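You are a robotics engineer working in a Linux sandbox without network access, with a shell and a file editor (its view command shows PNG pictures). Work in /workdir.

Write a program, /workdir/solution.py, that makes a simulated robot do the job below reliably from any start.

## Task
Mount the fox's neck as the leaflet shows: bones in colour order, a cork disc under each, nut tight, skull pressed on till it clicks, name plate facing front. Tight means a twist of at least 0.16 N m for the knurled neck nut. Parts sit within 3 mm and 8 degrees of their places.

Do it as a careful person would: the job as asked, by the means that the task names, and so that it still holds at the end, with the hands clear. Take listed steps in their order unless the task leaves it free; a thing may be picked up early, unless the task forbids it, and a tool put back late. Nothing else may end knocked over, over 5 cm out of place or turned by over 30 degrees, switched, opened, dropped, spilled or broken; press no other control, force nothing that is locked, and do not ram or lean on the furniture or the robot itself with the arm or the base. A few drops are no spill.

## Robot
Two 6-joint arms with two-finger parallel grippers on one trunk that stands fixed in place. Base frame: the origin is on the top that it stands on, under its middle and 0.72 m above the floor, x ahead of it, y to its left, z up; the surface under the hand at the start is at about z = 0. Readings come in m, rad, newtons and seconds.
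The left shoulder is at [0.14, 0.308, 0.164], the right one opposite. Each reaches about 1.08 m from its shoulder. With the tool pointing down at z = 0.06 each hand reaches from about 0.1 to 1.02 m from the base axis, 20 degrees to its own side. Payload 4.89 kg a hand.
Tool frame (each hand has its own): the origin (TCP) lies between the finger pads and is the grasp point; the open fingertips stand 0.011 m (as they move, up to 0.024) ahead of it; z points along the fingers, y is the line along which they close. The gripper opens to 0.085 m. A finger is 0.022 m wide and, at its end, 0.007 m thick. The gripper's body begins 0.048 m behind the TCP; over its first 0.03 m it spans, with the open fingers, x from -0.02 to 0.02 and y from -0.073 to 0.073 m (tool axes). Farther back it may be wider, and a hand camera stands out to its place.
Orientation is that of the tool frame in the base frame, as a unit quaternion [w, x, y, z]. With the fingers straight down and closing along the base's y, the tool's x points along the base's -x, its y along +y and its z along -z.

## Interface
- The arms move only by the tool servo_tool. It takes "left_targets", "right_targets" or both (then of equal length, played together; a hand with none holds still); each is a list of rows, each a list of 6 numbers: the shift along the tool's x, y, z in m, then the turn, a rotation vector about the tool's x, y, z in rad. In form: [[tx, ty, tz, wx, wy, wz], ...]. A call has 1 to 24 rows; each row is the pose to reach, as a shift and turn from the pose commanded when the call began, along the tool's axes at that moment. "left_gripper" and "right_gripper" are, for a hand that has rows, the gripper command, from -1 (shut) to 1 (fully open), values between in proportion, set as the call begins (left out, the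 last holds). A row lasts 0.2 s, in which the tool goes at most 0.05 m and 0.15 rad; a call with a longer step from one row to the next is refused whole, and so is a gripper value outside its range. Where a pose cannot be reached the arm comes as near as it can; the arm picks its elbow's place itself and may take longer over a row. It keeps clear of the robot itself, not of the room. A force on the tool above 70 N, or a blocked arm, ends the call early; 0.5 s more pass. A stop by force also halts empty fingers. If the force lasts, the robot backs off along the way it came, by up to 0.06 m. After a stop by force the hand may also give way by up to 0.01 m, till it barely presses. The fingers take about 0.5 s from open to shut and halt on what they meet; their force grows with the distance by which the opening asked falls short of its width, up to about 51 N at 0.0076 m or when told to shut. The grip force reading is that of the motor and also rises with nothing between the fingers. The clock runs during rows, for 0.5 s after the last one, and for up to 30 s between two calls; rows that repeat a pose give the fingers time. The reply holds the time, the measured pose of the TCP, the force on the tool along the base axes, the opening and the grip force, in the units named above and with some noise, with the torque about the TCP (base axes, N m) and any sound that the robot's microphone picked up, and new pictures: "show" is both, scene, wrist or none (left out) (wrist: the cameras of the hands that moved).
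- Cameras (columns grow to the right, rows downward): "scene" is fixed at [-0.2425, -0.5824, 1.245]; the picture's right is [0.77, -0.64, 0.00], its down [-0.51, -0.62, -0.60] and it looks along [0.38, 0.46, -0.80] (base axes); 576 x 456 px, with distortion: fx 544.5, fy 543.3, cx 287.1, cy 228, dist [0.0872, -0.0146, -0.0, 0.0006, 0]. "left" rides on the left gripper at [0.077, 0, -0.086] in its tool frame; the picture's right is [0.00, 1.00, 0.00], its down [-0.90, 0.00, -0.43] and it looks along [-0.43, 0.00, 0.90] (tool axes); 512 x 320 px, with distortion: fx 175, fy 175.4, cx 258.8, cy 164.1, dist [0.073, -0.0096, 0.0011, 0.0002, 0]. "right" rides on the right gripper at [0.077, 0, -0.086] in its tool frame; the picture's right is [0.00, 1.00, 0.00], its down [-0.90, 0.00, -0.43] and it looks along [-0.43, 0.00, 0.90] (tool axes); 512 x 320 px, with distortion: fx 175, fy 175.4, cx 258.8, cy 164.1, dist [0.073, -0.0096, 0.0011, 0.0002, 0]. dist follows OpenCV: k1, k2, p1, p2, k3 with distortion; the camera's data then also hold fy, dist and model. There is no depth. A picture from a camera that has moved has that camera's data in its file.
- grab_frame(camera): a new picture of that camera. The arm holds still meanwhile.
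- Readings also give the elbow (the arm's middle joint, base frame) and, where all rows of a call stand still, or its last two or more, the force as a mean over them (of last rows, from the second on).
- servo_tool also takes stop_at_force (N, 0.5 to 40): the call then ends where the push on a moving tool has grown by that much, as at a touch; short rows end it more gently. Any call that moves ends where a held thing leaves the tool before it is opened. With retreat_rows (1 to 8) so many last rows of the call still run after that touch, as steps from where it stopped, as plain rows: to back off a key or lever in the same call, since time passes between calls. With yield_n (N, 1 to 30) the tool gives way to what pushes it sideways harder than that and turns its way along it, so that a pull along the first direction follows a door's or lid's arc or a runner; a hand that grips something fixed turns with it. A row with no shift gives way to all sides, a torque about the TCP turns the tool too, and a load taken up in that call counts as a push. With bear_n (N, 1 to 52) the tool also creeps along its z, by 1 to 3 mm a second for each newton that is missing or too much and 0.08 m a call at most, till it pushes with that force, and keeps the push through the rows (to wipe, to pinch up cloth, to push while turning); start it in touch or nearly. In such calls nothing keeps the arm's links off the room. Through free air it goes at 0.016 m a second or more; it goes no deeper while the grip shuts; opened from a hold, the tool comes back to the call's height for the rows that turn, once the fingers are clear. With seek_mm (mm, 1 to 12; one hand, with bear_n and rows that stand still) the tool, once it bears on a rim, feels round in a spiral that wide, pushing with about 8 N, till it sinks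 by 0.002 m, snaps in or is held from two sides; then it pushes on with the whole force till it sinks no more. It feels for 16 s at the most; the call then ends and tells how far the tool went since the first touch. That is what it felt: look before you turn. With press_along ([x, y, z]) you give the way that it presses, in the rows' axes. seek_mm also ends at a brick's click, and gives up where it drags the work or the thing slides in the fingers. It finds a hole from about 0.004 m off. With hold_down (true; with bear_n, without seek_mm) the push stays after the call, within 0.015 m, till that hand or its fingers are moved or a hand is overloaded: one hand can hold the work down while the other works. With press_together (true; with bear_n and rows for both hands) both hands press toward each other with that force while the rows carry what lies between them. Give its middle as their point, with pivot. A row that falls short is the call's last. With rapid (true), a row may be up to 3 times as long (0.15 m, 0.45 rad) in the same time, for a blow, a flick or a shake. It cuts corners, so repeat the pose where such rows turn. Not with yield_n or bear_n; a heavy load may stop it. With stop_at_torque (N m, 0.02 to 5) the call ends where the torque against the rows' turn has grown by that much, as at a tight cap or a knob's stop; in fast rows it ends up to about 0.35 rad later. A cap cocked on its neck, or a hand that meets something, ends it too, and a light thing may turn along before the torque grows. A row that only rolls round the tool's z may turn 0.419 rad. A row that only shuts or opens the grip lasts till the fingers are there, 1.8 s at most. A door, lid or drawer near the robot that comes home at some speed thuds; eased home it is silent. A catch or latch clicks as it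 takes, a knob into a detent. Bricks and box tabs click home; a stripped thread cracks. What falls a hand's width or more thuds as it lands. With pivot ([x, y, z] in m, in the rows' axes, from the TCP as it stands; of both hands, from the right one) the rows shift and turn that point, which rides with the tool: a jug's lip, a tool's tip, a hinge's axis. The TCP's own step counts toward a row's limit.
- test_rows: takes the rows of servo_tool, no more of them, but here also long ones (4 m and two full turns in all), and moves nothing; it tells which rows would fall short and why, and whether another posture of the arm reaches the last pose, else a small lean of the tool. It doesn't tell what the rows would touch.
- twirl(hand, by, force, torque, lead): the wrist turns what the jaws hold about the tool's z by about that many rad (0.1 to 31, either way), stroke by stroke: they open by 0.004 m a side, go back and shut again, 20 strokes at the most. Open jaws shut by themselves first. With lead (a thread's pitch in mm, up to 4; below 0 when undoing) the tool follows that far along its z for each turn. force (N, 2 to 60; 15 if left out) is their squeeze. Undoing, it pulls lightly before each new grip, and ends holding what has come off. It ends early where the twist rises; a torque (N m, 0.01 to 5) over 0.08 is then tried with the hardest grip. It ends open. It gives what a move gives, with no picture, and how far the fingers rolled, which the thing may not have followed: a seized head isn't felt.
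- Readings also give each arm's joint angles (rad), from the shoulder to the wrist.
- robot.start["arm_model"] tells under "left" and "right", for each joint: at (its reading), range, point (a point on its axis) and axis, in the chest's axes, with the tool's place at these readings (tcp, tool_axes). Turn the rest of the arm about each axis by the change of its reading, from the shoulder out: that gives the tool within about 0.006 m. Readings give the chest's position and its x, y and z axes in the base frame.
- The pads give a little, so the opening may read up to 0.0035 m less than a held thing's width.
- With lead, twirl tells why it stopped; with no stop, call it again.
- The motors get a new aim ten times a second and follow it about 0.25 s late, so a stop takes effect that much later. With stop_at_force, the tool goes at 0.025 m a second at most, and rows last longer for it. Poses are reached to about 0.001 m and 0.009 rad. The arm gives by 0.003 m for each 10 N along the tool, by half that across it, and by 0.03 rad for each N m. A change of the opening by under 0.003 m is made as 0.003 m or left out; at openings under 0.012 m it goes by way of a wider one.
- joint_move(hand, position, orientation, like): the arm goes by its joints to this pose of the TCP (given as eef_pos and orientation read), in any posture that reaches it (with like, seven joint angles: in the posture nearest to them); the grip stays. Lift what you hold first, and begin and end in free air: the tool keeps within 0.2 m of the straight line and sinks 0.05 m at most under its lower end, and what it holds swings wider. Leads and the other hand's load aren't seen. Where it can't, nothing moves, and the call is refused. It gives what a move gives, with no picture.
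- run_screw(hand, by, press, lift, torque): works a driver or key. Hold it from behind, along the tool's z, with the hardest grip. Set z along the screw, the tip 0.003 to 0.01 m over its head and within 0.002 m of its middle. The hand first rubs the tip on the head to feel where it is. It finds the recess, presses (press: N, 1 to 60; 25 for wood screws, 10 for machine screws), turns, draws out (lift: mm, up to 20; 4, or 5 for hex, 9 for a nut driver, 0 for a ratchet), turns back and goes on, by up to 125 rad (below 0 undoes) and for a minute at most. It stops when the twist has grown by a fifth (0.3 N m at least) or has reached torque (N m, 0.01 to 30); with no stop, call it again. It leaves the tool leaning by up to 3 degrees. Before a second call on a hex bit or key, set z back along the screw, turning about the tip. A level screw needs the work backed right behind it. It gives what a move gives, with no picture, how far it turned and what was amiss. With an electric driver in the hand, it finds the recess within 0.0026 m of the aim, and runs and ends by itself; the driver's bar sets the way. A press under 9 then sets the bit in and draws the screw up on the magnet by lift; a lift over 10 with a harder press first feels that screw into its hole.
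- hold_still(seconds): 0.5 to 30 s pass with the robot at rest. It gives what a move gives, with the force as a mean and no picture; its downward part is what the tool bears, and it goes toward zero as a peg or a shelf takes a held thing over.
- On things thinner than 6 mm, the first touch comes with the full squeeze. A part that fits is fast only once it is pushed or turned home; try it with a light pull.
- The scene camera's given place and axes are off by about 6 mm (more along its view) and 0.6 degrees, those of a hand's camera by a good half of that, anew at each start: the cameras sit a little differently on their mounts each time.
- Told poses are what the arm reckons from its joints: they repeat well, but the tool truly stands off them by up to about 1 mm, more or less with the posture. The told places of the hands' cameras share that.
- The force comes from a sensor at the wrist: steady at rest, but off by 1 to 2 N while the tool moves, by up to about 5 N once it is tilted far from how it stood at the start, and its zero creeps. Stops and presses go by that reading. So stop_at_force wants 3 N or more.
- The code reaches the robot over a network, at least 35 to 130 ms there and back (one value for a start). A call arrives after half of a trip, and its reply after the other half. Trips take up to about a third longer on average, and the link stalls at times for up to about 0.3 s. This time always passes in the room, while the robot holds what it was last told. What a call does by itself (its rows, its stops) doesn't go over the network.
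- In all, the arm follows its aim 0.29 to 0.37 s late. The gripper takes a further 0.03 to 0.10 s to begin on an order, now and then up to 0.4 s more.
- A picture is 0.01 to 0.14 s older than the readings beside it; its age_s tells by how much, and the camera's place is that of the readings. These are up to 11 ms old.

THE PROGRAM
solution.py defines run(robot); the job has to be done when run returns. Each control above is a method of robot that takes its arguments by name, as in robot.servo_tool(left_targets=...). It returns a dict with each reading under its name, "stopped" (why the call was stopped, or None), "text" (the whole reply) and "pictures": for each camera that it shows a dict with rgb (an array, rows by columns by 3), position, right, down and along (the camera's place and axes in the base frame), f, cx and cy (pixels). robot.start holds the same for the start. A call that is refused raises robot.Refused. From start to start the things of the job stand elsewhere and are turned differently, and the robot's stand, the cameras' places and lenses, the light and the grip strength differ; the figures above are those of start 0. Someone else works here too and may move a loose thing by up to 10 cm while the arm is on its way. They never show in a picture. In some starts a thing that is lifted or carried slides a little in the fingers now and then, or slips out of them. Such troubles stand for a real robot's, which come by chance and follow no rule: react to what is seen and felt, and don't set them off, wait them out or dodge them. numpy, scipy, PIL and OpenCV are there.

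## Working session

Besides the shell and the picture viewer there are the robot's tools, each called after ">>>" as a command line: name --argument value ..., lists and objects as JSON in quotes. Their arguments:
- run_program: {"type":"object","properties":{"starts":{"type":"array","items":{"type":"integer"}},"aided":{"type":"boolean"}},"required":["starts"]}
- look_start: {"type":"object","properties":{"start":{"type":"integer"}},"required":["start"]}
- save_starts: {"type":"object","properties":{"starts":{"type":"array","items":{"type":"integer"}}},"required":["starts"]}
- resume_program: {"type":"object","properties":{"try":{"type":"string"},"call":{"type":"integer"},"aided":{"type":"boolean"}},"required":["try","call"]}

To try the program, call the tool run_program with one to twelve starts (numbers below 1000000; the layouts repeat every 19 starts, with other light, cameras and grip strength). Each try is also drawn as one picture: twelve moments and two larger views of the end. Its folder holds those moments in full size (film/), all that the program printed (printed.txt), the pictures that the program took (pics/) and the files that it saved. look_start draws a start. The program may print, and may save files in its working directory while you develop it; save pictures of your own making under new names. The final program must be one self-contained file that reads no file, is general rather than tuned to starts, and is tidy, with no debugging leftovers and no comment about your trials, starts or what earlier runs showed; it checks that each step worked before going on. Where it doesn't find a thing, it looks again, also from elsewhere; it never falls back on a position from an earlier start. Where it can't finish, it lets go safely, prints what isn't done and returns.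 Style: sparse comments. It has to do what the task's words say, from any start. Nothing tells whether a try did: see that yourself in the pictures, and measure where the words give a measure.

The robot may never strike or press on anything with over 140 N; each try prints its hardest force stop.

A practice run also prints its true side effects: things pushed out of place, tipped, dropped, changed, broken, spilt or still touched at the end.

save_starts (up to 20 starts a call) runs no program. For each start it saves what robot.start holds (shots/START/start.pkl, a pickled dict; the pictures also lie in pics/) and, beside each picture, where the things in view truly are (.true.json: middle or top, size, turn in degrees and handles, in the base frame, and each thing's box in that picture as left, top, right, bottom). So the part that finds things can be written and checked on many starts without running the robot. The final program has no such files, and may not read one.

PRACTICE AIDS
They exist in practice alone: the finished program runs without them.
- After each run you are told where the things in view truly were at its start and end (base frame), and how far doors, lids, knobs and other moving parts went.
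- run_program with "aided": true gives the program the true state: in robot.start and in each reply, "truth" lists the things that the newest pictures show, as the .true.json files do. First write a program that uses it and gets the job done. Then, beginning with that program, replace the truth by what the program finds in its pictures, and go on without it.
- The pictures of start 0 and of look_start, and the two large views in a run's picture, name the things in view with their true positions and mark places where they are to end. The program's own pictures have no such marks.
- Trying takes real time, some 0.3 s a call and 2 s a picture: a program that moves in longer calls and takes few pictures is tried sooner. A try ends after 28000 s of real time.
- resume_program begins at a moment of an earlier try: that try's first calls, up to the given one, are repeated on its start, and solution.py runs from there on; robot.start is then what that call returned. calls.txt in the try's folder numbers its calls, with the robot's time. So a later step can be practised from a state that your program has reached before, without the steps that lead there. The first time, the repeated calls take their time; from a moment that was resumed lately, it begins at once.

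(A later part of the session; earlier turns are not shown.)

```bash
cd /workdir && cat build.sh && wc -l src/* && cat src/a_base.py src/a_debug.py src/b_parts.py
```

```text
#!/bin/bash
cd /workdir
if [ "$1" = final ]; then cat src/*.py | grep -v '#dbg' > solution.py; else cat src/*.py > solution.py; fi
python3 -c "import ast;ast.parse(open('solution.py').read())" && wc -l solution.py
   77 src/a_base.py
   15 src/a_debug.py
  158 src/b_parts.py
  151 src/c_view.py
  197 src/d_sight.py
  134 src/e_linkage.py
  170 src/f_arm.py
  104 src/g_scene.py
  392 src/h_job.py
 1398 total
"""Mounts the fox's neck: collar, name plate, eight discs and bones, nut, skull."""
import itertools

import cv2
import numpy as np
from scipy.spatial.transform import Rotation

MM = 0.001
UP = np.array([0.0, 0.0, 1.0])


class Trouble(Exception):
    """A step did not work out; it may be tried again."""


def rot(v):
    return cv2.Rodrigues(np.array(v, float))[0]


def rotvec(R):
    v = np.array([R[2, 1] - R[1, 2], R[0, 2] - R[2, 0], R[1, 0] - R[0, 1]]) / 2
    if np.trace(R) < -0.9:
        return cv2.Rodrigues(np.ascontiguousarray(R))[0].ravel()
    return v / np.sinc(np.arctan2(norm(v), (np.trace(R) - 1) / 2) / np.pi)


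def norm(v):
    return np.linalg.norm(v, axis=-1)


def wrap(a):
    return (a + np.pi) % (2 * np.pi) - np.pi


def pose(p=(0, 0, 0), R=np.eye(3)):
    T = np.eye(4)
    T[:3, :3], T[:3, 3] = R, p
    return T


def flat(x, y, z, yaw=0.0):
    return pose((x, y, z), rot((0, 0, yaw)))


def inv(T):
    return pose(-T[:3, :3].T @ T[:3, 3], T[:3, :3].T)


def put(T, points):
    return np.asarray(points, float) @ T[:3, :3].T + T[:3, 3]


def moved(T, shift):
    return pose(shift) @ T


def nudged(T, d, about=np.zeros(3)):
    """T shifted by d[:3] and turned by d[3:] about a point, all in its own axes."""
    return T @ pose(about + d[:3], rot(d[3:6])) @ pose(-about)


def blend(A, B, share):
    return pose(A[:3, 3] + share * (B[:3, 3] - A[:3, 3]),
                A[:3, :3] @ rot(share * rotvec(A[:3, :3].T @ B[:3, :3])))


def gap(A, B):
    """Distance and angle between two poses."""
    return norm(A[:3, 3] - B[:3, 3]), norm(rotvec(A[:3, :3].T @ B[:3, :3]))


def yaw_of(T):
    return np.arctan2(T[1, 0], T[0, 0])


def lean_of(T):
    return np.arccos(np.clip(T[2, 2], -1, 1))
import pickle, time  #dbg
np.set_printoptions(precision=1, suppress=True, linewidth=200)  #dbg
LOG = []  #dbg
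def note(*a):  #dbg
    with open('log.txt', 'a') as f: print(*a, file=f)  #dbg
def keep_view(arm, picture):  #dbg
    LOG.append(0); last = {k: v for k, v in arm.cell.reply.items() if k not in ('pictures', 'arm_model')}  #dbg
    state = dict(mount=arm.mount, colour=arm.board_colour, part=arm.part and arm.part.name, in_hand=arm.in_hand, plinth=arm.plinth)  #dbg
    pickle.dump(dict(pic=picture, hand=arm.side, last=last, truth=None, **state), open('v%03d.pkl' % len(LOG), 'wb'))  #dbg
    note('   view v%03d' % len(LOG))  #dbg
def trace(arm, poses, options):  #dbg
    o = arm.cell.reply; T = arm.pose  #dbg
    extra = [l[:230] for l in o['text'].split('\n') if not l.startswith(('left', 'right', 'chest', 'time_s'))]  #dbg
    opt = {k: v for k, v in options.items() if 'targets' not in k and 'gripper' not in k}  #dbg
    note('%6.1f' % o['time_s'], arm.side[0], len(poses), 'P' if arm.part else 'T', (arm.part_pose if arm.part else T)[:3, 3] * 1e3, 'e', (T[:3, 3] - poses[-1][:3, 3]) * 1e3 if poses else '', 'F', arm.force, 'w %.1f' % (arm.reading('gripper_width') * 1e3), *opt.values(), *extra)  #dbg


# Shapes of the things, as unions of convex solids.

def ring(radius, z, count=24):
    a = np.arange(count) * 2 * np.pi / count
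    return np.c_[radius * np.cos(a), radius * np.sin(a), np.full(count, z)]


def drum(*sections):
    return np.concatenate([ring(radius, z) for radius, z in sections])


def oblong(x, y, z, centre=(0, 0)):
    return np.array([[x, y, z], [-x, y, z], [-x, -y, z], [x, -y, z]]) + [*centre, 0]


def block(x, y, z0, z1, centre=(0, 0)):
    return np.r_[oblong(x, y, z0, centre), oblong(x, y, z1, centre)]


def egg(centre, radii, turn=0.0):
    ball = drum(*[(np.cos(a), np.sin(a)) for a in np.radians(range(-90, 91, 30))])[::2]
    return (ball * radii) @ rot((0, 0, turn)).T + centre


def tubes(path, radius):
    return [np.r_[egg(a, radius), egg(b, radius)] for a, b in zip(path, path[1:])]


def mirrored(solids):
    return solids + [solid * [1, -1, 1] for solid in solids]


class Part:
    """A kind of thing. Its sizes are given in mm, from the lower end of its hole.

    grip is the point between the pads, low the height of the fingers' lowest point, and period
    the turn after which it looks the same (0 if it is round).
    """

    def __init__(self, name, solids, hue, saturation, width=0, grip=(0, 0, 0), low=1.2, period=2 * np.pi, hole=0):
        self.name, self.hue, self.saturation, self.period = name, np.radians(hue), saturation, period
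        self.solids = [solid * MM for solid in solids]
        self.width, self.grip, self.low, self.hole = width * MM, np.array(grip) * MM, low * MM, hole * MM
        self.points = np.concatenate(self.solids)
        self.height = self.points[:, 2].max()
        self.radius = norm(self.points[:, :2]).max()

    def likeness(self, view):
        """How much each pixel looks like this thing, up to 1."""
        hue = np.clip(2 - np.abs(wrap(view.hue - self.hue)) / (0.12 if 0.2 < self.hue < 1 else 0.2), 0, 1)
        strong = np.clip((view.saturation / self.saturation - 0.37) / 0.28, 0, 1)
        return hue * strong * np.clip((view.rgb.max(2) / view.level - 0.2) / 0.15, 0, 1)

    def contrast(self, view):
        """An image that is high on this thing and falls off evenly across its outline."""
        c = chroma(view.rgb) * np.exp(-1j * self.hue)
        return np.maximum(c.real - np.abs(c.imag), 0).astype(np.float32)

    def colour_fit(self, rgb):
        hue = wrap(np.angle(chroma(rgb)) - self.hue) / (0.19 if 0.2 < self.hue < 1 else 0.3)
        saturation = np.log((1.001 - rgb.min() / rgb.max()) / self.saturation) / 0.38
        return 1 / (1 + hue ** 4 + saturation ** 4)


class Pale(Part):
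    def likeness(self, view):
        return np.clip(np.log(self.contrast(view) / view.level + 0.01) / 0.55, -0.6, 1.5)

    def contrast(self, view):
        return view.rgb.min(2)

    def colour_fit(self, rgb):
        return 1 / (1 + ((1 - rgb.min() / rgb.max()) / 0.3) ** 4)


class Dark(Part):
    def likeness(self, view):
        return np.clip((0.6 - view.rgb.max(2) / view.level) / 0.35, 0, 1)

    def contrast(self, view):
        return -view.rgb.max(2)

    def colour_fit(self, rgb):
        return float(rgb[0] > rgb[1] > rgb[2])


class Slate(Part):
    def likeness(self, view):
        return np.clip(view.saturation * np.cos(view.hue - self.hue) / self.saturation, -0.3, 1.5)

    def contrast(self, view):
        return -view.rgb[..., 0]

    def colour_fit(self, rgb):
        return float(rgb[2] > rgb[0])


def chroma(rgb):
    """A colour as a complex number whose angle is its hue."""
    return rgb @ (np.array([2, -1, -1]) / 6 ** 0.5 + np.array([0, 1j, -1j]) / 2 ** 0.5)


def bone(colour, hue, saturation, length, width, wing=(4.3, 9.0, 3.7), sweep=0.11):
    body = drum((9.6, 0), (10.4, 1.1), (10.4, 15.9), (9.6, 17))
    spine = egg(((length + 5.5) / 2, 0, 8.5), ((length - 26.5) / 2, 2.1, 4.6))
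    side = [egg((-1.2, width / 2 - 0.3 - wing[1], 8.5), wing, sweep), egg((12.7, 8.35, 8.5), (3.5, 2.6, 6.5))]
    side += tubes([(4, 8, 8.5), (12, 8.3, 8.5), (17.3, 5.2, 8.5), (20.1, 0, 8.5)], 2.2)
    return Part(colour + ' bone', [body, spine] + mirrored(side), hue, saturation, width, (-2, 0, 8.5), hole=7.8)


def skull_solids():
    cuts = [ring(1, 0, 16)[:, [2, 0, 1]] * (0, y, z) + (x, 0, middle)
            for x, y, middle, z in [(30.8, 15.7, 29.3, 12.8), (66.5, 10.4, 26, 11.5), (110.1, 6.4, 20.2, 4)]]
    arch = [(12.8, 21.7, 22.3), (24.3, 34.2, 23.8), (38.6, 34.4, 23.2), (54.3, 27.6, 23.1), (65.2, 12.5, 22.8)]
    return [egg((10.6, 0, 28.9), (26.6, 21.6, 16.6)), np.r_[cuts[0], cuts[1]], np.r_[cuts[1], cuts[2]]
            ] + mirrored(tubes(arch, 2.5))


BONES = [bone('purple', -94, 0.52, 66, 38), bone('blue', -132, 0.65, 57, 42), bone('teal', -176, 0.6, 51, 44),
         bone('green', 122, 0.46, 47, 44), bone('yellow', 51, 0.66, 45, 42), bone('orange', 23, 0.69, 43, 40),
         bone('red', 1, 0.6, 52, 36), bone('pink', -29, 0.4, 36, 56, (7.1, 11.5, 3.7), 0.16)]
COLLAR = Part('collar', [drum((20, 0), (20, 8), (12, 18))], 22, 0.46, 40, (0, 0, 5), period=0, hole=10.5)
DISC = Part('cork disc', [drum((12, 0), (12, 4))], 31, 0.4, 24, (0, 0, 2), low=-3.5, period=0, hole=11)
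NUT = Part('nut', [drum((13, 5), (13, 13)), drum((6, 0), (6, 5))], 41, 0.58, 26, (0, 0, 9), low=2.4, period=0, hole=6)
PLATE = Dark('name plate', [block(28, 2.5, 9, 29)], 0, 0, 5, (12, 0, 22), low=15.6, period=np.pi)
WHOLE_PLATE = Dark('name plate', [block(28, 2.5, 0, 29)], 0, 0, 5, (12, 0, 22), period=np.pi)
HOLDER = Part('holder', [block(35, 10, -5, 9)], 31, 0.4)
SKULL = Pale('skull', skull_solids(), 0, 0, 42, (1, 0, 29), low=17.6)
PLINTH = Slate('plinth', [block(60, 100, -24, 0)], -138, 0.15, period=np.pi)

BOARD_HALF = np.array([0.16, 0.45])
BOARD_TOP = 0.009
PLINTH_HEIGHT = 0.024
# What a thing waits on: how high it holds the thing above the board, and its shape.
STANDS = {DISC: (0.009, [block(0.009, 0.009, -0.009, 0), block(0.004, 0.004, 0, 0.012)]),
          PLATE: (0.005, HOLDER.solids), SKULL: (0.003, [block(0.042, 0.02, -0.003, 0.012, (0.06, 0))])}
# On the plinth, from the middle of its top; its front is toward -x.
ROD_FOOT = np.array([0.010, -0.030, 0.0])
ROD_LENGTH = 0.209
SQUARE_LENGTH = 0.1815
SLOT_FLOOR = np.array([-0.044, 0.0, -0.009])
SLOT_FRAME = oblong(0.0075, 0.0345, 0, SLOT_FLOOR[:2])
SLOT_MOUTH = oblong(0.0029, 0.02875, 0, SLOT_FLOOR[:2])


def fingertip(width):
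    """How far the fingertips stand ahead of the TCP at an opening."""
    return np.sqrt(0.0575 ** 2 - (width / 2 - 0.0056) ** 2) - 0.033


def hand_solids(width):
    end, y = fingertip(width), width / 2
    return [block(0.02, 0.04, -0.08, -0.055)] + mirrored([
        block(0.0105, 0.0035, end - 0.0375, end - 0.0005, (0, y + 0.0035)),
        np.r_[oblong(0.0075, 0.006, end - 0.006, (0, y + 0.008)), oblong(0.01, 0.008, end - 0.036, (0, y + 0.01))],
        np.r_[oblong(0.016, 0.016, end - 0.042, (0, y + 0.019)), oblong(0.018, 0.025, -0.085, (0, 0.034))]])
```

```bash
cd /workdir && cat src/c_view.py src/d_sight.py
```

```text
# Pictures and the fitting of shapes to them.

class View:
    """One picture of a hand camera, with the tool's pose and opening at that moment."""

    def __init__(self, picture, tool, width):
        u, _, v = np.linalg.svd(np.array([picture['right'], picture['down'], picture['along']], float).T)
        self.told = pose(picture['position'], u @ v)
        self.f = np.array([picture['f'], picture.get('fy', picture['f'])])
        self.c = np.array([picture['cx'], picture['cy']])
        self.dist = np.array(picture.get('dist', np.zeros(5)), float)
        self.raw = np.asarray(picture['rgb'], np.float32) / 255
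        self.tool, self.width = tool, width
        self.correct(np.eye(4), np.full(3, 0.4))

    def correct(self, mount, board_colour):
        """Applies the camera's offset on its mount, and takes the board's colour for grey."""
        self.T = self.told @ mount
        self.level = float(np.mean(board_colour))
        self.rgb = (self.raw * self.level / board_colour).astype(np.float32)
        self.warmth = self.rgb[..., 0] - self.rgb[..., 2]
        soft = cv2.GaussianBlur(self.rgb, (0, 0), 0.6)
        self.hue = np.angle(chroma(soft))
        self.saturation = 1 - (soft.min(2) + 0.01) / (soft.max(2) + 0.01)
        self.free = 1 - cv2.dilate(self.silhouette(self.tool, hand_solids(self.width)), np.ones((5, 5), np.uint8))
        return self

    def project(self, points):
        q = put(inv(self.T), points)
        depth = np.maximum(q[..., 2], 1e-3)
        x, y = q[..., 0] / depth, q[..., 1] / depth
        k1, k2, p1, p2, k3 = self.dist
        r2 = np.minimum(x * x + y * y, 4.0)
        g = 1 + r2 * (k1 + r2 * (k2 + r2 * k3))
        return np.stack([x * g + 2 * p1 * x * y + p2 * (r2 + 2 * x * x),
                         y * g + p1 * (r2 + 2 * y * y) + 2 * p2 * x * y], -1) * self.f + self.c

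    def shows(self, uv, margin=4):
        """Which pixels lie in the picture and are not hidden by the hand."""
        h, w = self.raw.shape[:2]
        ok = ((uv >= margin) & (uv <= np.array([w - 1, h - 1]) - margin)).all(-1)
        u, v = np.round(uv[ok]).astype(int).T
        ok[ok] = self.free[v, u] > 0
        return ok

    def at_height(self, uv, z):
        """The point at a height that a pixel shows."""
        ray = (uv - self.c) / self.f
        for _ in range(6):
            ray = ray + (uv - self.project(put(self.T, [*ray, 1]))) / self.f / (1 + 0.15 * ray @ ray)
        way = self.T[:3, :3] @ [*ray, 1]
        return self.T[:3, 3] + way * (z - self.T[2, 3]) / way[2]

    def silhouette(self, T, solids, corner=(0, 0), shape=None):
        mask = np.zeros(shape or self.raw.shape[:2], np.uint8)
        for solid in solids:
            uv = self.project(put(T, solid)) - corner
            cv2.fillConvexPoly(mask, np.round(uv[hull(uv)] * 16).astype(np.int32), 1, shift=4)
        return mask


def sample(image, uv, how=cv2.INTER_LINEAR):
    uv = np.asarray(uv, np.float32)
    return cv2.remap(image.astype(np.float32, copy=False), uv[..., 0], uv[..., 1], how, borderMode=cv2.BORDER_CONSTANT)


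def hull(uv):
    return cv2.convexHull(np.asarray(uv, np.float32), returnPoints=False).ravel()


def within(polygon, uv, margin=0.0):
    """Which points lie in a convex polygon (in the order that hull gives), grown by margin."""
    d = np.roll(polygon, -1, 0) - polygon
    n = np.c_[d[:, 1], -d[:, 0]] / np.maximum(norm(d), 1e-9)[:, None]
    return (uv @ n.T - (polygon * n).sum(1) < margin).all(1)


def outline(view, T, solids):
    """Points along the outline of a union of convex solids, and its direction at each."""
    pixels = [view.project(put(T, solid)) for solid in solids]
    orders = [hull(uv) for uv in pixels]
    points, ways = [], []
    for i, (solid, uv, order) in enumerate(zip(solids, pixels, orders)):
        lengths = norm(uv[np.roll(order, -1)] - uv[order])
        ends = np.r_[0, np.cumsum(lengths)]
        s = np.arange(0.75, min(ends[-1], 3000), 1.5)
        k = np.searchsorted(ends, s, 'right') - 1
        way = (solid[np.roll(order, -1)] - solid[order])[k]
        point = solid[order][k] + way * ((s - ends[k]) / lengths[k])[:, None]
        at = view.project(put(T, point))
        keep = view.shows(at)
        for j in set(range(len(solids))) - {i}:
            keep &= ~within(pixels[j][orders[j]], at, 1.0)
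        points.append(point[keep])
        ways.append(way[keep])
    return np.concatenate(points), np.concatenate(ways)


def edge_set(view, image, lines, placed, x, weight=1.0):
    """Input for fit: lines on a thing whose pose under the parameters x is placed(x)."""
    points, ways = lines
    uv = view.project(put(placed(x), points))
    d = view.project(put(placed(x), points + 0.01 * ways)) - uv
    normal = np.c_[d[:, 1], -d[:, 0]] / np.maximum(norm(d), 1e-9)[:, None]
    return image, uv, normal, weight, lambda y: view.project(put(placed(y), points))


def seek_edges(image, uv, normal, reach):
    """Along each normal, the offset at which the image falls most steeply, and by how much."""
    s = np.arange(-reach - 1.5, reach + 1.6, 0.5)
    profile = sample(image, uv[:, None] + normal[:, None] * s[:, None], cv2.INTER_CUBIC)
    fall, s = profile[:, :-3] - profile[:, 3:], s[:-3] + 0.75
    k = 1 + np.argmax((fall * np.exp(-0.5 * (s / reach) ** 2))[:, 1:-1], 1)
    a, b, c = (fall[np.arange(len(k)), k + i] for i in (-1, 0, 1))
    offset = s[k] + 0.5 * np.clip(0.5 * (c - a) / np.maximum(2 * b - a - c, 1e-6), -1, 1)
    return offset, np.maximum(b, 0)


def fit(edges, spread, reaches, start=None):
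    """Robust fit of parameters to image edges.

    edges(x) lists the edge sets; spread is each parameter's prior deviation from zero.
    Returns the parameters and the share of the points that lie on an edge.
    """
    spread = np.array(spread, float)
    x = np.zeros(len(spread)) if start is None else np.array(start, float)
    free = np.flatnonzero(spread)
    share = 0.0
    for reach in reaches:
        J, r, w = [], [], []
        for image, uv, normal, weight, project in edges(x):
            if len(uv) < 3:
                continue
            offset, strength = seek_edges(image, uv, normal, reach)
            steps = [project(x + 1e-3 * spread * (np.arange(len(x)) == i)) - uv for i in free]
            J.append(np.array([(step * normal).sum(1) / 1e-3 for step in steps]).T)
            r.append(offset)
            w.append(weight * np.minimum(strength / max(np.percentile(strength, 70), 0.02), 1) ** 2)
        if not r:
            return x, 0.0
        J, r, w = np.concatenate(J), np.concatenate(r), np.concatenate(w)
        d = np.zeros(len(free))
        for scale in (reach, reach / 2, reach / 3, reach / 4):
            k = w / (1 + ((r - J @ d) / max(scale, 0.4)) ** 2) ** 2
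            d = np.linalg.solve((J.T * k) @ J + np.eye(len(free)), (J.T * k) @ r - x[free] / spread[free])
        x[free] += d * spread[free]
        share = np.mean((np.abs(r - J @ d) < 0.8) & (w > 0.1 * w.max()))
    return x, share



# Finding things.

def grid(frame, half, step, z):
    x, y = (np.arange(-h, h + step / 2, step) for h in half)
    return put(frame, np.stack(np.meshgrid(x, y, [z - frame[2, 3]], indexing='ij'), -1)[:, :, 0])


def find_board(views):
    """The board's pose, from its wooden rim."""
    step, size = 0.004, np.array([0.55, 0.75])
    points = grid(flat(0.4, 0, 0), size, step, BOARD_TOP)
    ridge = np.zeros(points.shape[:2], np.float32)
    for view in views:
        warm = sample(view.warmth * view.free, view.project(points))
        ridge = np.maximum(ridge, np.clip(cv2.morphologyEx(warm, cv2.MORPH_TOPHAT, np.ones((7, 7))) / 0.1, 0, 1))
    ridge = cv2.GaussianBlur(ridge, (0, 0), 1)
    best = (0, None)
    for yaw in np.radians(np.arange(-30, 30.1, 1)):
        corners = put(flat(0, 0, 0, yaw), oblong(*(BOARD_HALF - 0.005), 0))[:, 1::-1] / step
        half = np.ceil(corners.max(0)).astype(int) + 1
        rim = np.zeros(2 * half[::-1] + 1, np.float32)
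        cv2.polylines(rim, [np.round(corners + half).astype(np.int32)], True, 1.0)
        _, score, _, (j, i) = cv2.minMaxLoc(cv2.matchTemplate(ridge, rim / rim.sum(), cv2.TM_CCORR))
        if score > best[0]:
            best = score, flat(*points[i + half[1], j + half[0]], yaw)
    return best[1] if best[0] > 0.35 else None


def board_colour(views, board):
    points = grid(board, BOARD_HALF - 0.02, 0.005, BOARD_TOP)
    pixels = np.concatenate([sample(v.raw, v.project(points))[v.shows(v.project(points))] for v in views])
    grey = pixels.mean(1) + 1e-3
    return np.median(pixels / grey[:, None], 0) * np.median(grey)


def stencil(view, part, T, corner, shape):
    """Masks of a part's surface and of a band around it, in a window of the picture."""
    inside = view.silhouette(T, part.solids, corner, shape)
    band = cv2.dilate(inside, np.ones((7, 7), np.uint8)) - inside
    if part.hole:
        inside &= 1 - view.silhouette(T, [ring(0.6 * part.hole, part.height, 8)], corner, shape)
    return inside, band


def in_sight(view, part, T):
    return view.shows(view.project(put(T, part.points[::3]))).mean()


def match(view, part, T):
    """How well a part at a pose explains the picture, up to about 1."""
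    inside, band = (mask & view.free > 0 for mask in stencil(view, part, T, (0, 0), None))
    if not inside.any() or not band.any():
        return 0.0
    likeness = part.likeness(view)
    return part.colour_fit(np.median(view.rgb[inside], 0) + 1e-4) * (likeness[inside].mean() - likeness[band].mean())


def refine(views, part, T, spread, reaches=(3, 2, 1.5, 1.5)):
    """The pose near T at which a part's outline fits best, and how sure that sighting is."""
    images = [part.contrast(view) for view in views]

    def placed(x):
        return nudged(T, x, part.grip)

    def edges(x):
        return [edge_set(v, image, outline(v, placed(x), part.solids), placed, x) for v, image in zip(views, images)]

    x, share = fit(edges, spread, reaches)
    return placed(x), np.sqrt(share * np.clip(match(views[0], part, placed(x)), 0, 1))


def best_turn(view, part, likeness, centre):
    """The flat pose near a point at which a part's silhouette covers most of its colour."""
    middle = UP * part.points[:, 2].mean()
    uv = view.project(centre + middle)
    sweep = view.project(centre + drum((part.radius, part.points[:, 2].min()), (part.radius, part.height)))
    size = int(np.abs(sweep - uv).max()) + 4
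    slack = size * (3 if part.period == 0 else 5) // 10
    if size > 200:
        return 0, None
    window = cv2.getRectSubPix(np.pad(likeness, 1).astype(np.float32), (2 * (size + slack) + 1,) * 2, tuple(uv + 1))
    best = (-1, None)
    for yaw in np.arange(0, part.period or 0.1, np.pi / 15):
        inside, band = stencil(view, part, flat(*centre, yaw), uv - size, (2 * size + 1,) * 2)
        kernel = (inside / max(inside.sum(), 1) - band / max(band.sum(), 1)).astype(np.float32)
        _, score, _, spot = cv2.minMaxLoc(cv2.matchTemplate(window, kernel, cv2.TM_CCORR))
        if score > best[0]:
            best = score, flat(*(view.at_height(uv + spot - slack, (centre + middle)[2]) - middle), yaw)
    return best


def search(view, part, z, region, half, count=8):
    """Flat poses at height z in a region at which the part is seen, with their scores, best first."""
    likeness = part.likeness(view) * view.free
    points = grid(region, half, 0.002, z + part.points[:, 2].mean())
    core = max(np.ptp(part.solids[0], axis=0)[:2].min() / 0.002, 8)
    plan = sample(likeness, view.project(points))
    heat = cv2.GaussianBlur(plan, (0, 0), core / 3.5) - 0.7 * cv2.GaussianBlur(plan, (0, 0), core)
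    found = []
    for _ in range(count):
        _, top, _, (j, i) = cv2.minMaxLoc(heat)
        if top < 0.15:
            break
        cv2.circle(heat, (j, i), int(1.3 * core), 0, -1)
        score, T = best_turn(view, part, likeness, np.r_[points[i, j, :2], z])
        if score > 0.2 and norm(T[:2, 3] - points[i, j, :2]) > 0.006:
            score, T = best_turn(view, part, likeness, T[:3, 3])
        if score < 0.2 or any(gap(T, other)[0] < 0.005 for _, other in found):
            continue
        T, score = refine([view], part, T, [0.003, 0.003, 0, 0, 0, 0.15 * bool(part.period)])
        found.append((score * min(1, 1.5 * in_sight(view, part, T)), T))
    return sorted(found, key=lambda f: -f[0])


def locate(views, part, z, region, half, count=8):
    """Like search, but each sighting is weighed by all the views that ought to show it."""
    sightings = [search(view, part, z, region, half, count) for view in views]
    weighed = []
    for score, T in itertools.chain(*sightings):
        votes = [max([0] + [s for s, U in seen if gap(T, U)[0] < 0.012])
                 for view, seen in zip(views, sightings) if in_sight(view, part, T) > 0.9]
        weighed.append((0.6 * score + 0.4 * np.mean(votes or [0]), T))
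    found = []
    for score, T in sorted(weighed, key=lambda f: -f[0]):
        if all(gap(T, U)[0] > 0.018 for _, U in found):
            found.append((score, T))
    return found


def slot_in_front(views, plinth):
    """The plinth's pose, turned so that the brass frame of its slot is at the front."""
    def brass(T):
        return sum(view.warmth[view.silhouette(T, [SLOT_FRAME]) > 0].sum() for view in views)

    return max(plinth, plinth @ flat(0, 0, 0, np.pi), key=brass)


def finger_lines():
    """The sharp edges of the fully open pads, in the tool's frame."""
    points, ways = [], []
    for side in (1, -1):
        for a, b, count in [((8, 42.6, 10.7), (-8, 42.6, 10.7), 12), ((-10.2, 42.6, 5), (-10.2, 42.6, -24), 30),
                            ((-10.2, 43.6, -26.3), (-10.2, 46.1, -26.3), 4)]:
            a, b = np.array([a, b]) * [MM, side * MM, MM]
            points.append(np.linspace(a, b, count))
            ways.append(np.tile((a - b) * side, (count, 1)))
    return np.concatenate(points), np.concatenate(ways)


def through(view, mount, T):
    """The pose at which T would appear if the camera sat on its mount with another offset."""
    return view.T @ inv(view.told @ nudged(np.eye(4), mount)) @ T


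def rough_mount(views):
    """The camera's shift on its mount, from where the open fingers appear."""
    def fall(shift):
        _, uv, normal, _, _ = edge_set(views[0], None, finger_lines(),
                                       lambda x: through(views[0], x, views[0].tool), shift)
        both = np.array([uv - 1.5 * normal, uv + 1.5 * normal])
        return sum(np.clip(np.diff(sample(grey, both), axis=0), -0.1, 0.15).sum() for grey in greys)

    greys = [view.rgb.mean(2) for view in views]
    across, along = np.arange(-6, 6.1, 1.5) * MM, np.arange(-10, 10.1, 2.5) * MM
    return max((np.r_[shift, 0, 0, 0] for shift in itertools.product(across, across, along)), key=fall)


def plinth_edges(view, placed, x, rod=False):
    def edges(image, solid):
        return edge_set(view, image, outline(view, placed(x), [solid]), placed, x)

    sets = [edges(view.warmth, SLOT_FRAME), edges(-view.warmth, SLOT_MOUTH)]
    if rod:
        points, ways = outline(view, placed(x), [block(0.0035, 0.0035, 0.12, SQUARE_LENGTH, ROD_FOOT[:2])])
        upright = np.abs(ways[:, 2]) > 0.01
        sets.append(edge_set(view, -view.rgb.mean(2), (points[upright], ways[upright]), placed, x, 0.5))
    return sets


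def calibrate(views, close_views, mount, plinth):
    """Fits the camera's offset to the fingers, and with it the plinth to its slot and rod."""
    def edges(x, rod):
        sets = []
        for view in views + close_views:
            sets.append(edge_set(view, -view.rgb.mean(2), finger_lines(),
                                 lambda y, v=view: through(v, y[:6], v.tool), x, 0.5))
            if plinth is not None:
                sets += plinth_edges(view, lambda y, v=view: through(v, y[:6], nudged(plinth, y[6:])), x,
                                     rod and view in close_views)
        return sets

    spread = [0.004, 0.004, 0.005, 0.006, 0.006, 0.006, 0.005, 0.005, 0.0005, 0, 0, 0.03]
    x, _ = fit(lambda x: edges(x, False), spread, (3, 3, 2, 2), np.r_[mount, np.zeros(6)])
    x, share = fit(lambda x: edges(x, True), spread, (4, 3, 2, 1.5, 1.5), x)
    return x[:6], None if plinth is None else nudged(plinth, x[6:]), share
```

```bash
cd /workdir && cat src/e_linkage.py src/f_arm.py src/g_scene.py
```

```text
# The arms' kinematics and the room they need.

def hand_axes(yaw, tilt):
    """Fingers down, leaning by tilt with the wrist toward yaw; the camera is then on top."""
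    return rot((0, 0, yaw)) @ rot((0, tilt, 0)) @ np.diag([-1.0, 1.0, -1.0])


def angle(axis, u, v):
    return np.arctan2(axis @ np.cross(u, v), u @ v - (axis @ u) * (axis @ v))


def beads(a, b, radius, count):
    return np.c_[np.linspace(a, b, count), np.full(count, radius)]


def hand_balls(width):
    """Balls (x, y, z, radius) that cover the gripper and its camera, in the tool's frame."""
    end, y = fingertip(width), width / 2
    half = [beads((x, y + 0.0035, end - 0.0035), (x, y + 0.0035, end - 0.03), 0.0035, 4) for x in (-0.0075, 0, 0.0075)]
    half += [beads((0, y + 0.009, end - 0.014), (0, y + 0.012, end - 0.032), 0.008, 3),
             beads((0, y + 0.018, end - 0.055), (0, 0.04, -0.075), 0.018, 3),
             beads((0, 0.016, -0.068), (-0.036, 0.014, -0.11), 0.02, 3),
             beads((0.085, 0.01, -0.092), (0.085, 0.01, -0.106), 0.011, 2),
             beads((0.064, 0.008, -0.1), (0.04, 0.008, -0.12), 0.018, 2)]
    half = np.concatenate(half)
    return np.r_[half, half * [1, -1, 1, 1], beads((0, 0, -0.1), (0, 0, -0.19), 0.04, 4)]


def part_balls(part):
    bounds = [(solid.min(0), solid.max(0)) for solid in part.solids]
    return np.array([[*(low + high) / 2, (high - low).max() / 2] for low, high in bounds])


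def carried(T, balls):
    return np.c_[put(T, balls[:, :3]), balls[:, 3]]


def between(balls, others):
    return (norm(balls[:, None, :3] - others[:, :3]) - balls[:, None, 3] - others[:, 3]).min()


class Boxes:
    """Obstacles, as the bounding boxes of posed solids."""

    def __init__(self, shapes):
        frames, halves = [], []
        for T, solids in shapes:
            for solid in solids:
                frames.append(inv(T @ pose((solid.min(0) + solid.max(0)) / 2)))
                halves.append(np.ptp(solid, axis=0) / 2)
        self.frames, self.halves = np.array(frames), np.array(halves)

    def distance(self, balls):
        local = (self.frames[:, :3, :3] @ balls[:, :3].T + self.frames[:, :3, 3:]).transpose(0, 2, 1)
        return (norm(np.maximum(np.abs(local) - self.halves[:, None], 0)) - balls[:, 3]).min()


class Linkage:
    """A six-joint arm whose second to fourth axes are parallel; it keeps the posture it starts in."""

    def __init__(self, model, chest):
        self.real = norm(np.array(model['axis'])) > 0.5
        self.zero = np.array(model['at'])[self.real]
        self.low, self.high = np.array(model['range'])[self.real].T
        axes = np.array(model['axis'])[self.real] @ chest[:3, :3].T
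        self.axes = axes / norm(axes)[:, None]
        self.points = p = put(chest, np.array(model['point'])[self.real])
        self.tool = chest @ pose(model['tcp'], rot(rotvec(np.array(model['tool_axes']).T)))
        self.wrist = p[5] + self.axes[5] * ((p[4] - p[5]) @ self.axes[5])
        upper_end = p[2] + self.axes[1] * ((p[1] - p[2]) @ self.axes[1])
        self.links = [beads(p[0] - 0.12 * UP, p[0], 0.07, 3), beads(p[1], upper_end, 0.06, 8),
                      np.r_[beads(p[2], p[3], 0.045, 9), [[*p[2], 0.07]]],
                      beads(p[3], p[4], 0.056, 3), beads(p[4], self.wrist, 0.056, 3)[1:]]

    def frames(self, q):
        T, frames = np.eye(4), []
        for axis, point, turn in zip(self.axes, self.points, q - self.zero):
            R = rot(axis * turn)
            T = T @ pose(point - R @ point, R)
            frames.append(T)
        return frames

    def forward(self, q):
        return self.frames(q)[-1] @ self.tool

    def jacobian(self, q, point):
        frames = self.frames(q)
        axes = np.array([T[:3, :3] @ axis for T, axis in zip(frames, self.axes)])
        points = np.array([put(T, p) for T, p in zip(frames, self.points)])
        return np.r_[np.cross(axes, point - points).T, axes.T]

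    def inverse(self, T):
        """The joint angles for a tool pose, or None where it is out of reach."""
        a, p, n = self.axes, self.points, self.axes[1]
        D = T @ inv(self.tool)
        out, offset = put(D, self.wrist) - p[0], (self.wrist - p[0]) @ n
        ahead = np.cross(n, a[0]) * np.sign(np.cross(n, a[0]) @ (self.wrist - p[0]))
        span = out @ out - (out @ a[0]) ** 2 - offset ** 2
        if span < 0.1 ** 2:
            return None
        base = angle(a[0], offset * n + np.sqrt(span) * ahead, out)
        D = pose(p[0], rot(-base * a[0])) @ pose(-p[0]) @ D
        last = D[:3, :3] @ a[5]
        fifth = np.cross(n, last) * np.sign(np.cross(n, a[5]) @ a[4])
        fifth /= max(norm(fifth), 1e-6)
        pitch = angle(n, a[4], fifth)
        goal = put(D, self.wrist) + rot(n * pitch) @ (p[3] - self.wrist)
        upper, fore, whole = (v - n * (v @ n) for v in (p[2] - p[1], p[3] - p[2], goal - p[1]))
        bend = (whole @ whole - upper @ upper - fore @ fore) / (2 * norm(upper) * norm(fore))
        if abs(bend) > 0.97:
            return None
        elbow = np.arccos(bend) * np.sign(angle(n, upper, fore)) - angle(n, upper, fore)
        shoulder = angle(n, upper + rot(n * elbow) @ fore, whole)
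        q = self.zero + [base, shoulder, elbow * np.sign(a[2] @ n), (pitch - shoulder - elbow) * np.sign(a[3] @ n),
                         angle(fifth, rot(n * pitch) @ a[5], last), angle(last, fifth, D[:3, :3] @ a[4])]
        middle = (self.low + self.high) / 2
        q = middle + wrap(q - middle)
        return q if (q > self.low + 0.04).all() and (q < self.high - 0.04).all() else None

    def balls(self, q, hand):
        frames = self.frames(q)
        return [carried(T, link) for T, link in zip(frames, self.links)] + [carried(frames[5] @ self.tool, hand)]

    def room(self, q, hand, boxes, other_arm):
        """The least distance from the moving parts of the arm to anything else."""
        links = self.balls(q, hand)
        moving = np.concatenate(links[1:])
        bulky = np.concatenate(links[2:5] + [links[5][:len(hand_balls(0.04))]])
        bulky = bulky[bulky[:, 3] > 0.01]
        return min(boxes.distance(moving), (bulky[:, 2] - bulky[:, 3]).min() - BOARD_TOP,
                   between(moving, other_arm) - 0.02, between(links[5], links[2]),
                   between(np.concatenate(links[4:]), np.concatenate(links[:2])) - 0.01)


# Moving one arm.

OPEN = 0.085
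JOINT_STEP = np.radians(0.1)
CAMERA = np.array([0.076, 0.0, -0.086])


def camera_at(point, yaw, tilt):
    return pose(point, hand_axes(yaw, tilt)) @ pose(-CAMERA)


class Slipped(Trouble):
    """The held part has left the fingers."""


class Arm:
    def __init__(self, cell, side):
        self.cell, self.side = cell, side
        chest = pose(cell.reply['chest position'], np.array(cell.reply['chest axes']).T)
        self.linkage = Linkage(cell.reply['arm_model'][side], chest)
        self.aim, self.opening = self.pose, OPEN
        self.mount, self.board_colour = np.zeros(6), np.full(3, 0.4)
        self.part, self.in_hand = None, None
        self.plinth, self.rod_error = None, np.zeros(3)

    def reading(self, name):
        return np.array(self.cell.reply[f'{self.side}_{name}'], float)

    @property
    def pose(self):
        q = self.reading('orientation')
        return pose(self.reading('eef_pos'), Rotation.from_quat(np.roll(q, -1)).as_matrix())

    @property
    def joints(self):
        return self.reading('joint angles')[self.linkage.real]

    @property
    def force(self):
        return self.reading('contact_force')

    @property
    def part_pose(self):
        return self.pose @ self.in_hand

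    def corrected(self, view):
        return view.correct(nudged(np.eye(4), self.mount), self.board_colour)

    def look(self):
        picture = self.cell.robot.grab_frame(camera=self.side)['pictures'][self.side]
        keep_view(self, picture)  #dbg
        return self.corrected(View(picture, self.pose, float(self.reading('gripper_width'))))

    def send(self, poses, opening=None, **options):
        """One call of servo_tool. Returns why it was stopped, if it was."""
        steps = [inv(self.aim) @ T for T in poses]
        options[self.side + '_targets'] = [np.r_[T[:3, 3], rotvec(T[:3, :3])].tolist() for T in steps]
        if opening is not None:
            self.opening = float(np.clip(opening, 0, OPEN))
            options[self.side + '_gripper'] = 2 * self.opening / OPEN - 1
        reply = self.cell.reply = self.cell.robot.servo_tool(**options)
        if "on the row's line" in reply['text']:
            way = poses[-1][:3, 3] - self.aim[:3, 3]
            self.aim = blend(self.aim, poses[-1], (self.pose - self.aim)[:3, 3] @ way / max(way @ way, 1e-9))
        else:
            self.aim = self.pose if reply['stopped'] or 'bear_n' in options else poses[-1]
        trace(self, poses, options)  #dbg
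        if self.part and not self.has_part():
            self.part = None
            raise Slipped('the part slipped out of the fingers')
        return reply['stopped']

    def has_part(self):
        return 'left the tool' not in self.cell.reply['text'] and self.reading('gripper_width') > self.opening + 0.0015

    def follow(self, poses, opening=None, step=0.04, **options):
        """Goes through poses by straight lines; returns why it was stopped, if it was."""
        rows = []
        for A, B in zip([self.aim] + poses, poses):
            distance, turn = gap(A, B)
            count = int(max(distance / step, turn / 0.125)) + 1
            rows += [blend(A, B, (i + 1) / count) for i in range(count)]
        rows.append(rows[-1])
        while rows:
            far = [gap(self.aim, T)[1] > 1.8 for T in rows[:24]] + [True]
            count = max(far.index(True), 1)
            stopped = self.send(rows[:count], opening, **options)
            if stopped:
                return stopped
            rows, opening = rows[count:], None
        return None

    def move(self, *poses, opening=None, step=0.04):
        """A move through free air."""
        stopped = self.follow(list(poses), opening, step)
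        distance, turn = gap(self.pose, poses[-1])
        if stopped or distance > 0.012 or turn > 0.06:
            self.aim = self.pose
            raise Trouble(f'the {self.side} arm did not get where it should')
        self.aim = blend(self.aim, self.pose, 0.35)
        if distance > 0.002 or turn > 0.012:
            self.aim = self.pose
            self.follow([poses[-1]])

    def feel(self, shift, force, step=0.005):
        """A slow straight move that ends at a touch; returns whether it touched."""
        return bool(self.follow([moved(self.aim, shift)], step=max(step, norm(shift) / 22), stop_at_force=force))

    def seek(self, force, radius):
        """Bears down with the held part and feels round for the place where it sinks."""
        self.send([self.aim] * 3, bear_n=force, seek_mm=radius / MM)

    def grip(self, opening):
        self.send([self.aim] * 3, opening)

    def settle(self, part_pose):
        """Brings the held part to a pose more exactly, by whole steps of the joints' encoders."""
        choices = np.array(list(itertools.product((0, 1, -1, 2, -2), repeat=6)))
        weights = 1 / np.array([0.00015, 0.00015, 0.001, 0.005, 0.005, 0.008])
        for _ in range(3):
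            now = self.part_pose
            error = np.r_[part_pose[:3, 3] - now[:3, 3], rotvec(part_pose[:3, :3] @ now[:3, :3].T)]
            note('settle', error * 1e3)  #dbg
            if norm(error[:2]) < 0.0003 and np.abs(error * weights)[2:].max() < 2:
                break
            J = self.linkage.jacobian(self.joints, now[:3, 3]) * JOINT_STEP
            steps = choices + np.round(np.linalg.solve(J, error))
            best = steps[np.argmin(norm((steps @ J.T - error) * weights) ** 2 + 0.3 * np.count_nonzero(steps, 1))]
            q = self.joints
            change = inv(self.linkage.forward(q)) @ self.linkage.forward(q + best * JOINT_STEP)
            self.follow([self.aim @ change])

    def balls(self, opening=None):
        balls = hand_balls(self.opening if opening is None else opening)
        return np.r_[balls, carried(self.in_hand, part_balls(self.part))] if self.part else balls

    def measurer(self, without=None):
        """A function that tells how much room the arm has at some joint angles."""
        other = next(arm for arm in self.cell.arms if arm is not self)
        other_balls = np.concatenate(other.linkage.balls(other.joints, other.balls()))
        boxes = self.cell.scene.obstacles(without)
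        return lambda q, balls: -1 if q is None else self.linkage.room(q, balls, boxes, other_balls)

    def travel(self, goal, opening=None):
        """Goes to a pose in free air, as directly as the things around allow."""
        room, balls = self.measurer(), self.balls(max(self.opening, opening or 0))
        first, last = self.joints, self.linkage.inverse(goal)
        if room(last, balls) < 0.001:
            raise Trouble(f'the {self.side} arm has no room at its goal')
        margin = min(0.02, room(first, balls) - 0.002, room(last, balls) - 0.002)
        for height in (0, 0.15, 0.22, 0.3, 0.36, 0.44):
            up, down = ([moved(T, UP * rise) for rise in np.linspace(0, max(height - T[2, 3], 0), 6)]
                        for T in (self.aim, goal))
            lines = [self.linkage.inverse(T) for T in up[1:] + down[::-1]]
            if any(q is None for q in lines):
                continue
            sweep = np.linspace(lines[4], lines[5], int(np.abs(lines[5] - lines[4]).max() / 0.04) + 2)
            if all(room(q, balls) >= margin for q in itertools.chain(sweep[::-1], lines)):
                return self.move(up[-1], *self.strides(sweep), down[-1], goal, opening=opening)
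        raise Trouble(f'the {self.side} arm finds no free way')

    def strides(self, sweep):
        """Tool poses along a sweep of the joints, each about one row from the last."""
        poses = [self.linkage.forward(q) for q in sweep]
        costs = [max(d / 0.039, t / 0.12) for d, t in (gap(A, B) for A, B in zip(poses, poses[1:]))]
        ends = np.r_[0, np.cumsum(costs)]
        at = np.interp(np.linspace(0, ends[-1], int(ends[-1] * 1.05) + 2)[1:-1], ends, np.linspace(0, 1, len(ends)))
        return [self.linkage.forward(sweep[0] + share * (sweep[-1] - sweep[0])) for share in at]


# What is where.

SURE = 0.55
TRUNK = block(0.1, 0.07, 0, 1.2, (-0.01, 0))
UNSEEN_THINGS = block(0.3, 0.6, 0, 0.24, (0.45, 0))
# The leaflet leans back from the board's far edge.
LEAFLET = pose((BOARD_HALF[0] + 0.01, 0, -BOARD_TOP), rot((0, 0.62, 0))), block(0.05, 0.6, 0, 0.335, (0.05, 0))
STEPS = [COLLAR, PLATE] + [part for neck_bone in BONES for part in (DISC, neck_bone)] + [NUT, SKULL]


class Thing:
    def __init__(self, part, T):
        self.part, self.T = part, T


class Scene:
    def __init__(self):
        self.board = self.plinth = None
        self.loose, self.stands, self.mounted = [], [], []

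    def seat(self, part):
        """Where the next part belongs, in the plinth's frame."""
        if part is PLATE:
            return flat(*SLOT_FLOOR, np.pi / 2)
        if part is SKULL:
            return flat(*ROD_FOOT[:2], ROD_LENGTH - 0.01, np.pi / 2)
        return flat(*ROD_FOOT[:2], sum(t.part.height for t in self.mounted if t.part is not PLATE), -np.pi / 2)

    def shapes(self, without=None):
        """The things that stand on the board and the plinth."""
        shapes = [(t.T, t.part.solids) for t in self.loose if t is not without]
        shapes += [(t.T, STANDS[t.part][1]) for t in self.stands]
        shapes += [(self.plinth @ t.T, t.part.solids) for t in self.mounted]
        return shapes + [(self.plinth, [block(0.0035, 0.0035, 0, ROD_LENGTH, ROD_FOOT[:2])])]

    def obstacles(self, without=None):
        if self.plinth is None:
            return Boxes([(np.eye(4), [TRUNK, UNSEEN_THINGS])])
        return Boxes(self.shapes(without) + [(np.eye(4), [TRUNK]), (self.plinth, PLINTH.solids),
                                             (self.board @ LEAFLET[0], [LEAFLET[1]])])

    def stand_under(self, part, T):
        reach = 0.04 if part is SKULL else 0.008
        return next((t for t in self.stands if t.part is part and norm(t.T[:2, 3] - T[:2, 3]) < reach), None)

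    def level(self, part, T):
        """The height of whatever would carry a part at this place."""
        if self.stand_under(part, T):
            return BOARD_TOP + STANDS[part][0]
        if (np.abs(put(inv(self.plinth), T[:3, 3])[:2]) < PLINTH.solids[0][0, :2]).all():
            return BOARD_TOP + PLINTH_HEIGHT
        return BOARD_TOP if (np.abs(put(inv(self.board), T[:3, 3])[:2]) < BOARD_HALF).all() else 0.0

    def missing(self, part):
        return STEPS.count(part) - sum(t.part is part for t in self.loose + self.mounted)

    def add(self, part, T):
        """Notes a sighting, unless another thing is known to be there."""
        others = [shape for shape in self.shapes() if part not in STANDS or shape[1] is not STANDS[part][1]]
        if not self.missing(part) or Boxes(others).distance(np.array([[*put(T, part.grip * UP), 0]])) < 0.003:
            return None
        if part is PLATE and T[:3, 0] @ self.plinth[:3, 1] < 0:
            T = T @ flat(0, 0, 0, np.pi)
        self.loose.append(Thing(part, T))
        return self.loose[-1]

    def find_stands(self, views):
        """Finds the things that wait on stands, and so the stands."""
        for part in (SKULL, PLATE, DISC):
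            if any(t.part is part for t in self.stands):
                continue
            found = locate(views, part, BOARD_TOP + STANDS[part][0], self.board, BOARD_HALF, 30 if part is DISC else 16)
            if part is PLATE:
                found = sorted(((score + max(match(view, HOLDER, T) for view in views) - 0.15, T)
                                for score, T in found), key=lambda f: -f[0])
            note('stand', part.name, [round(float(f[0]), 2) for f in found[:10]])  #dbg
            for score, T in found:
                thing = self.add(part, T) if score > SURE else None
                if thing:
                    self.stands.append(Thing(part, thing.T))

    def update(self, views, reach=np.inf, skip=None):
        """Checks the loose things within reach of the cameras, and looks for those that are missing."""
        for thing in list(self.loose):
            near = [v for v in views if norm(v.T[:2, 3] - thing.T[:2, 3]) < reach]
            fits = [refine([v], thing.part, thing.T, [0.003, 0.003, 0, 0, 0, 0.1 * bool(thing.part.period)], (5, 3, 2, 1.5))
                    for v in near if in_sight(v, thing.part, thing.T) > 0.85]
            if fits:
                T, score = max(fits, key=lambda f: f[1])
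                if score > SURE - 0.05:
                    thing.T = T
                elif thing.part is not PLATE:
                    note('gone', thing.part.name, thing.T[:3, 3] * 1e3, '%.2f' % score)  #dbg
                    self.loose.remove(thing)
        for part in dict.fromkeys(STEPS):
            levels = [BOARD_TOP + PLINTH_HEIGHT] + [t.T[2, 3] for t in self.stands if t.part is part][:1] + [BOARD_TOP, 0]
            for z in levels[1:2] if part is PLATE else levels:
                if not self.missing(part) or part is skip:
                    break
                for score, T in locate(views, part, z, self.board, BOARD_HALF + 0.1, 30 if part.period == 0 else 6):
                    if score > SURE + 0.05 and abs(self.level(part, T) - z) < MM and self.add(part, T):
                        note('found', part.name, T[:3, 3] * 1e3, '%.0f %.2f' % (np.degrees(yaw_of(T)), score))  #dbg
```

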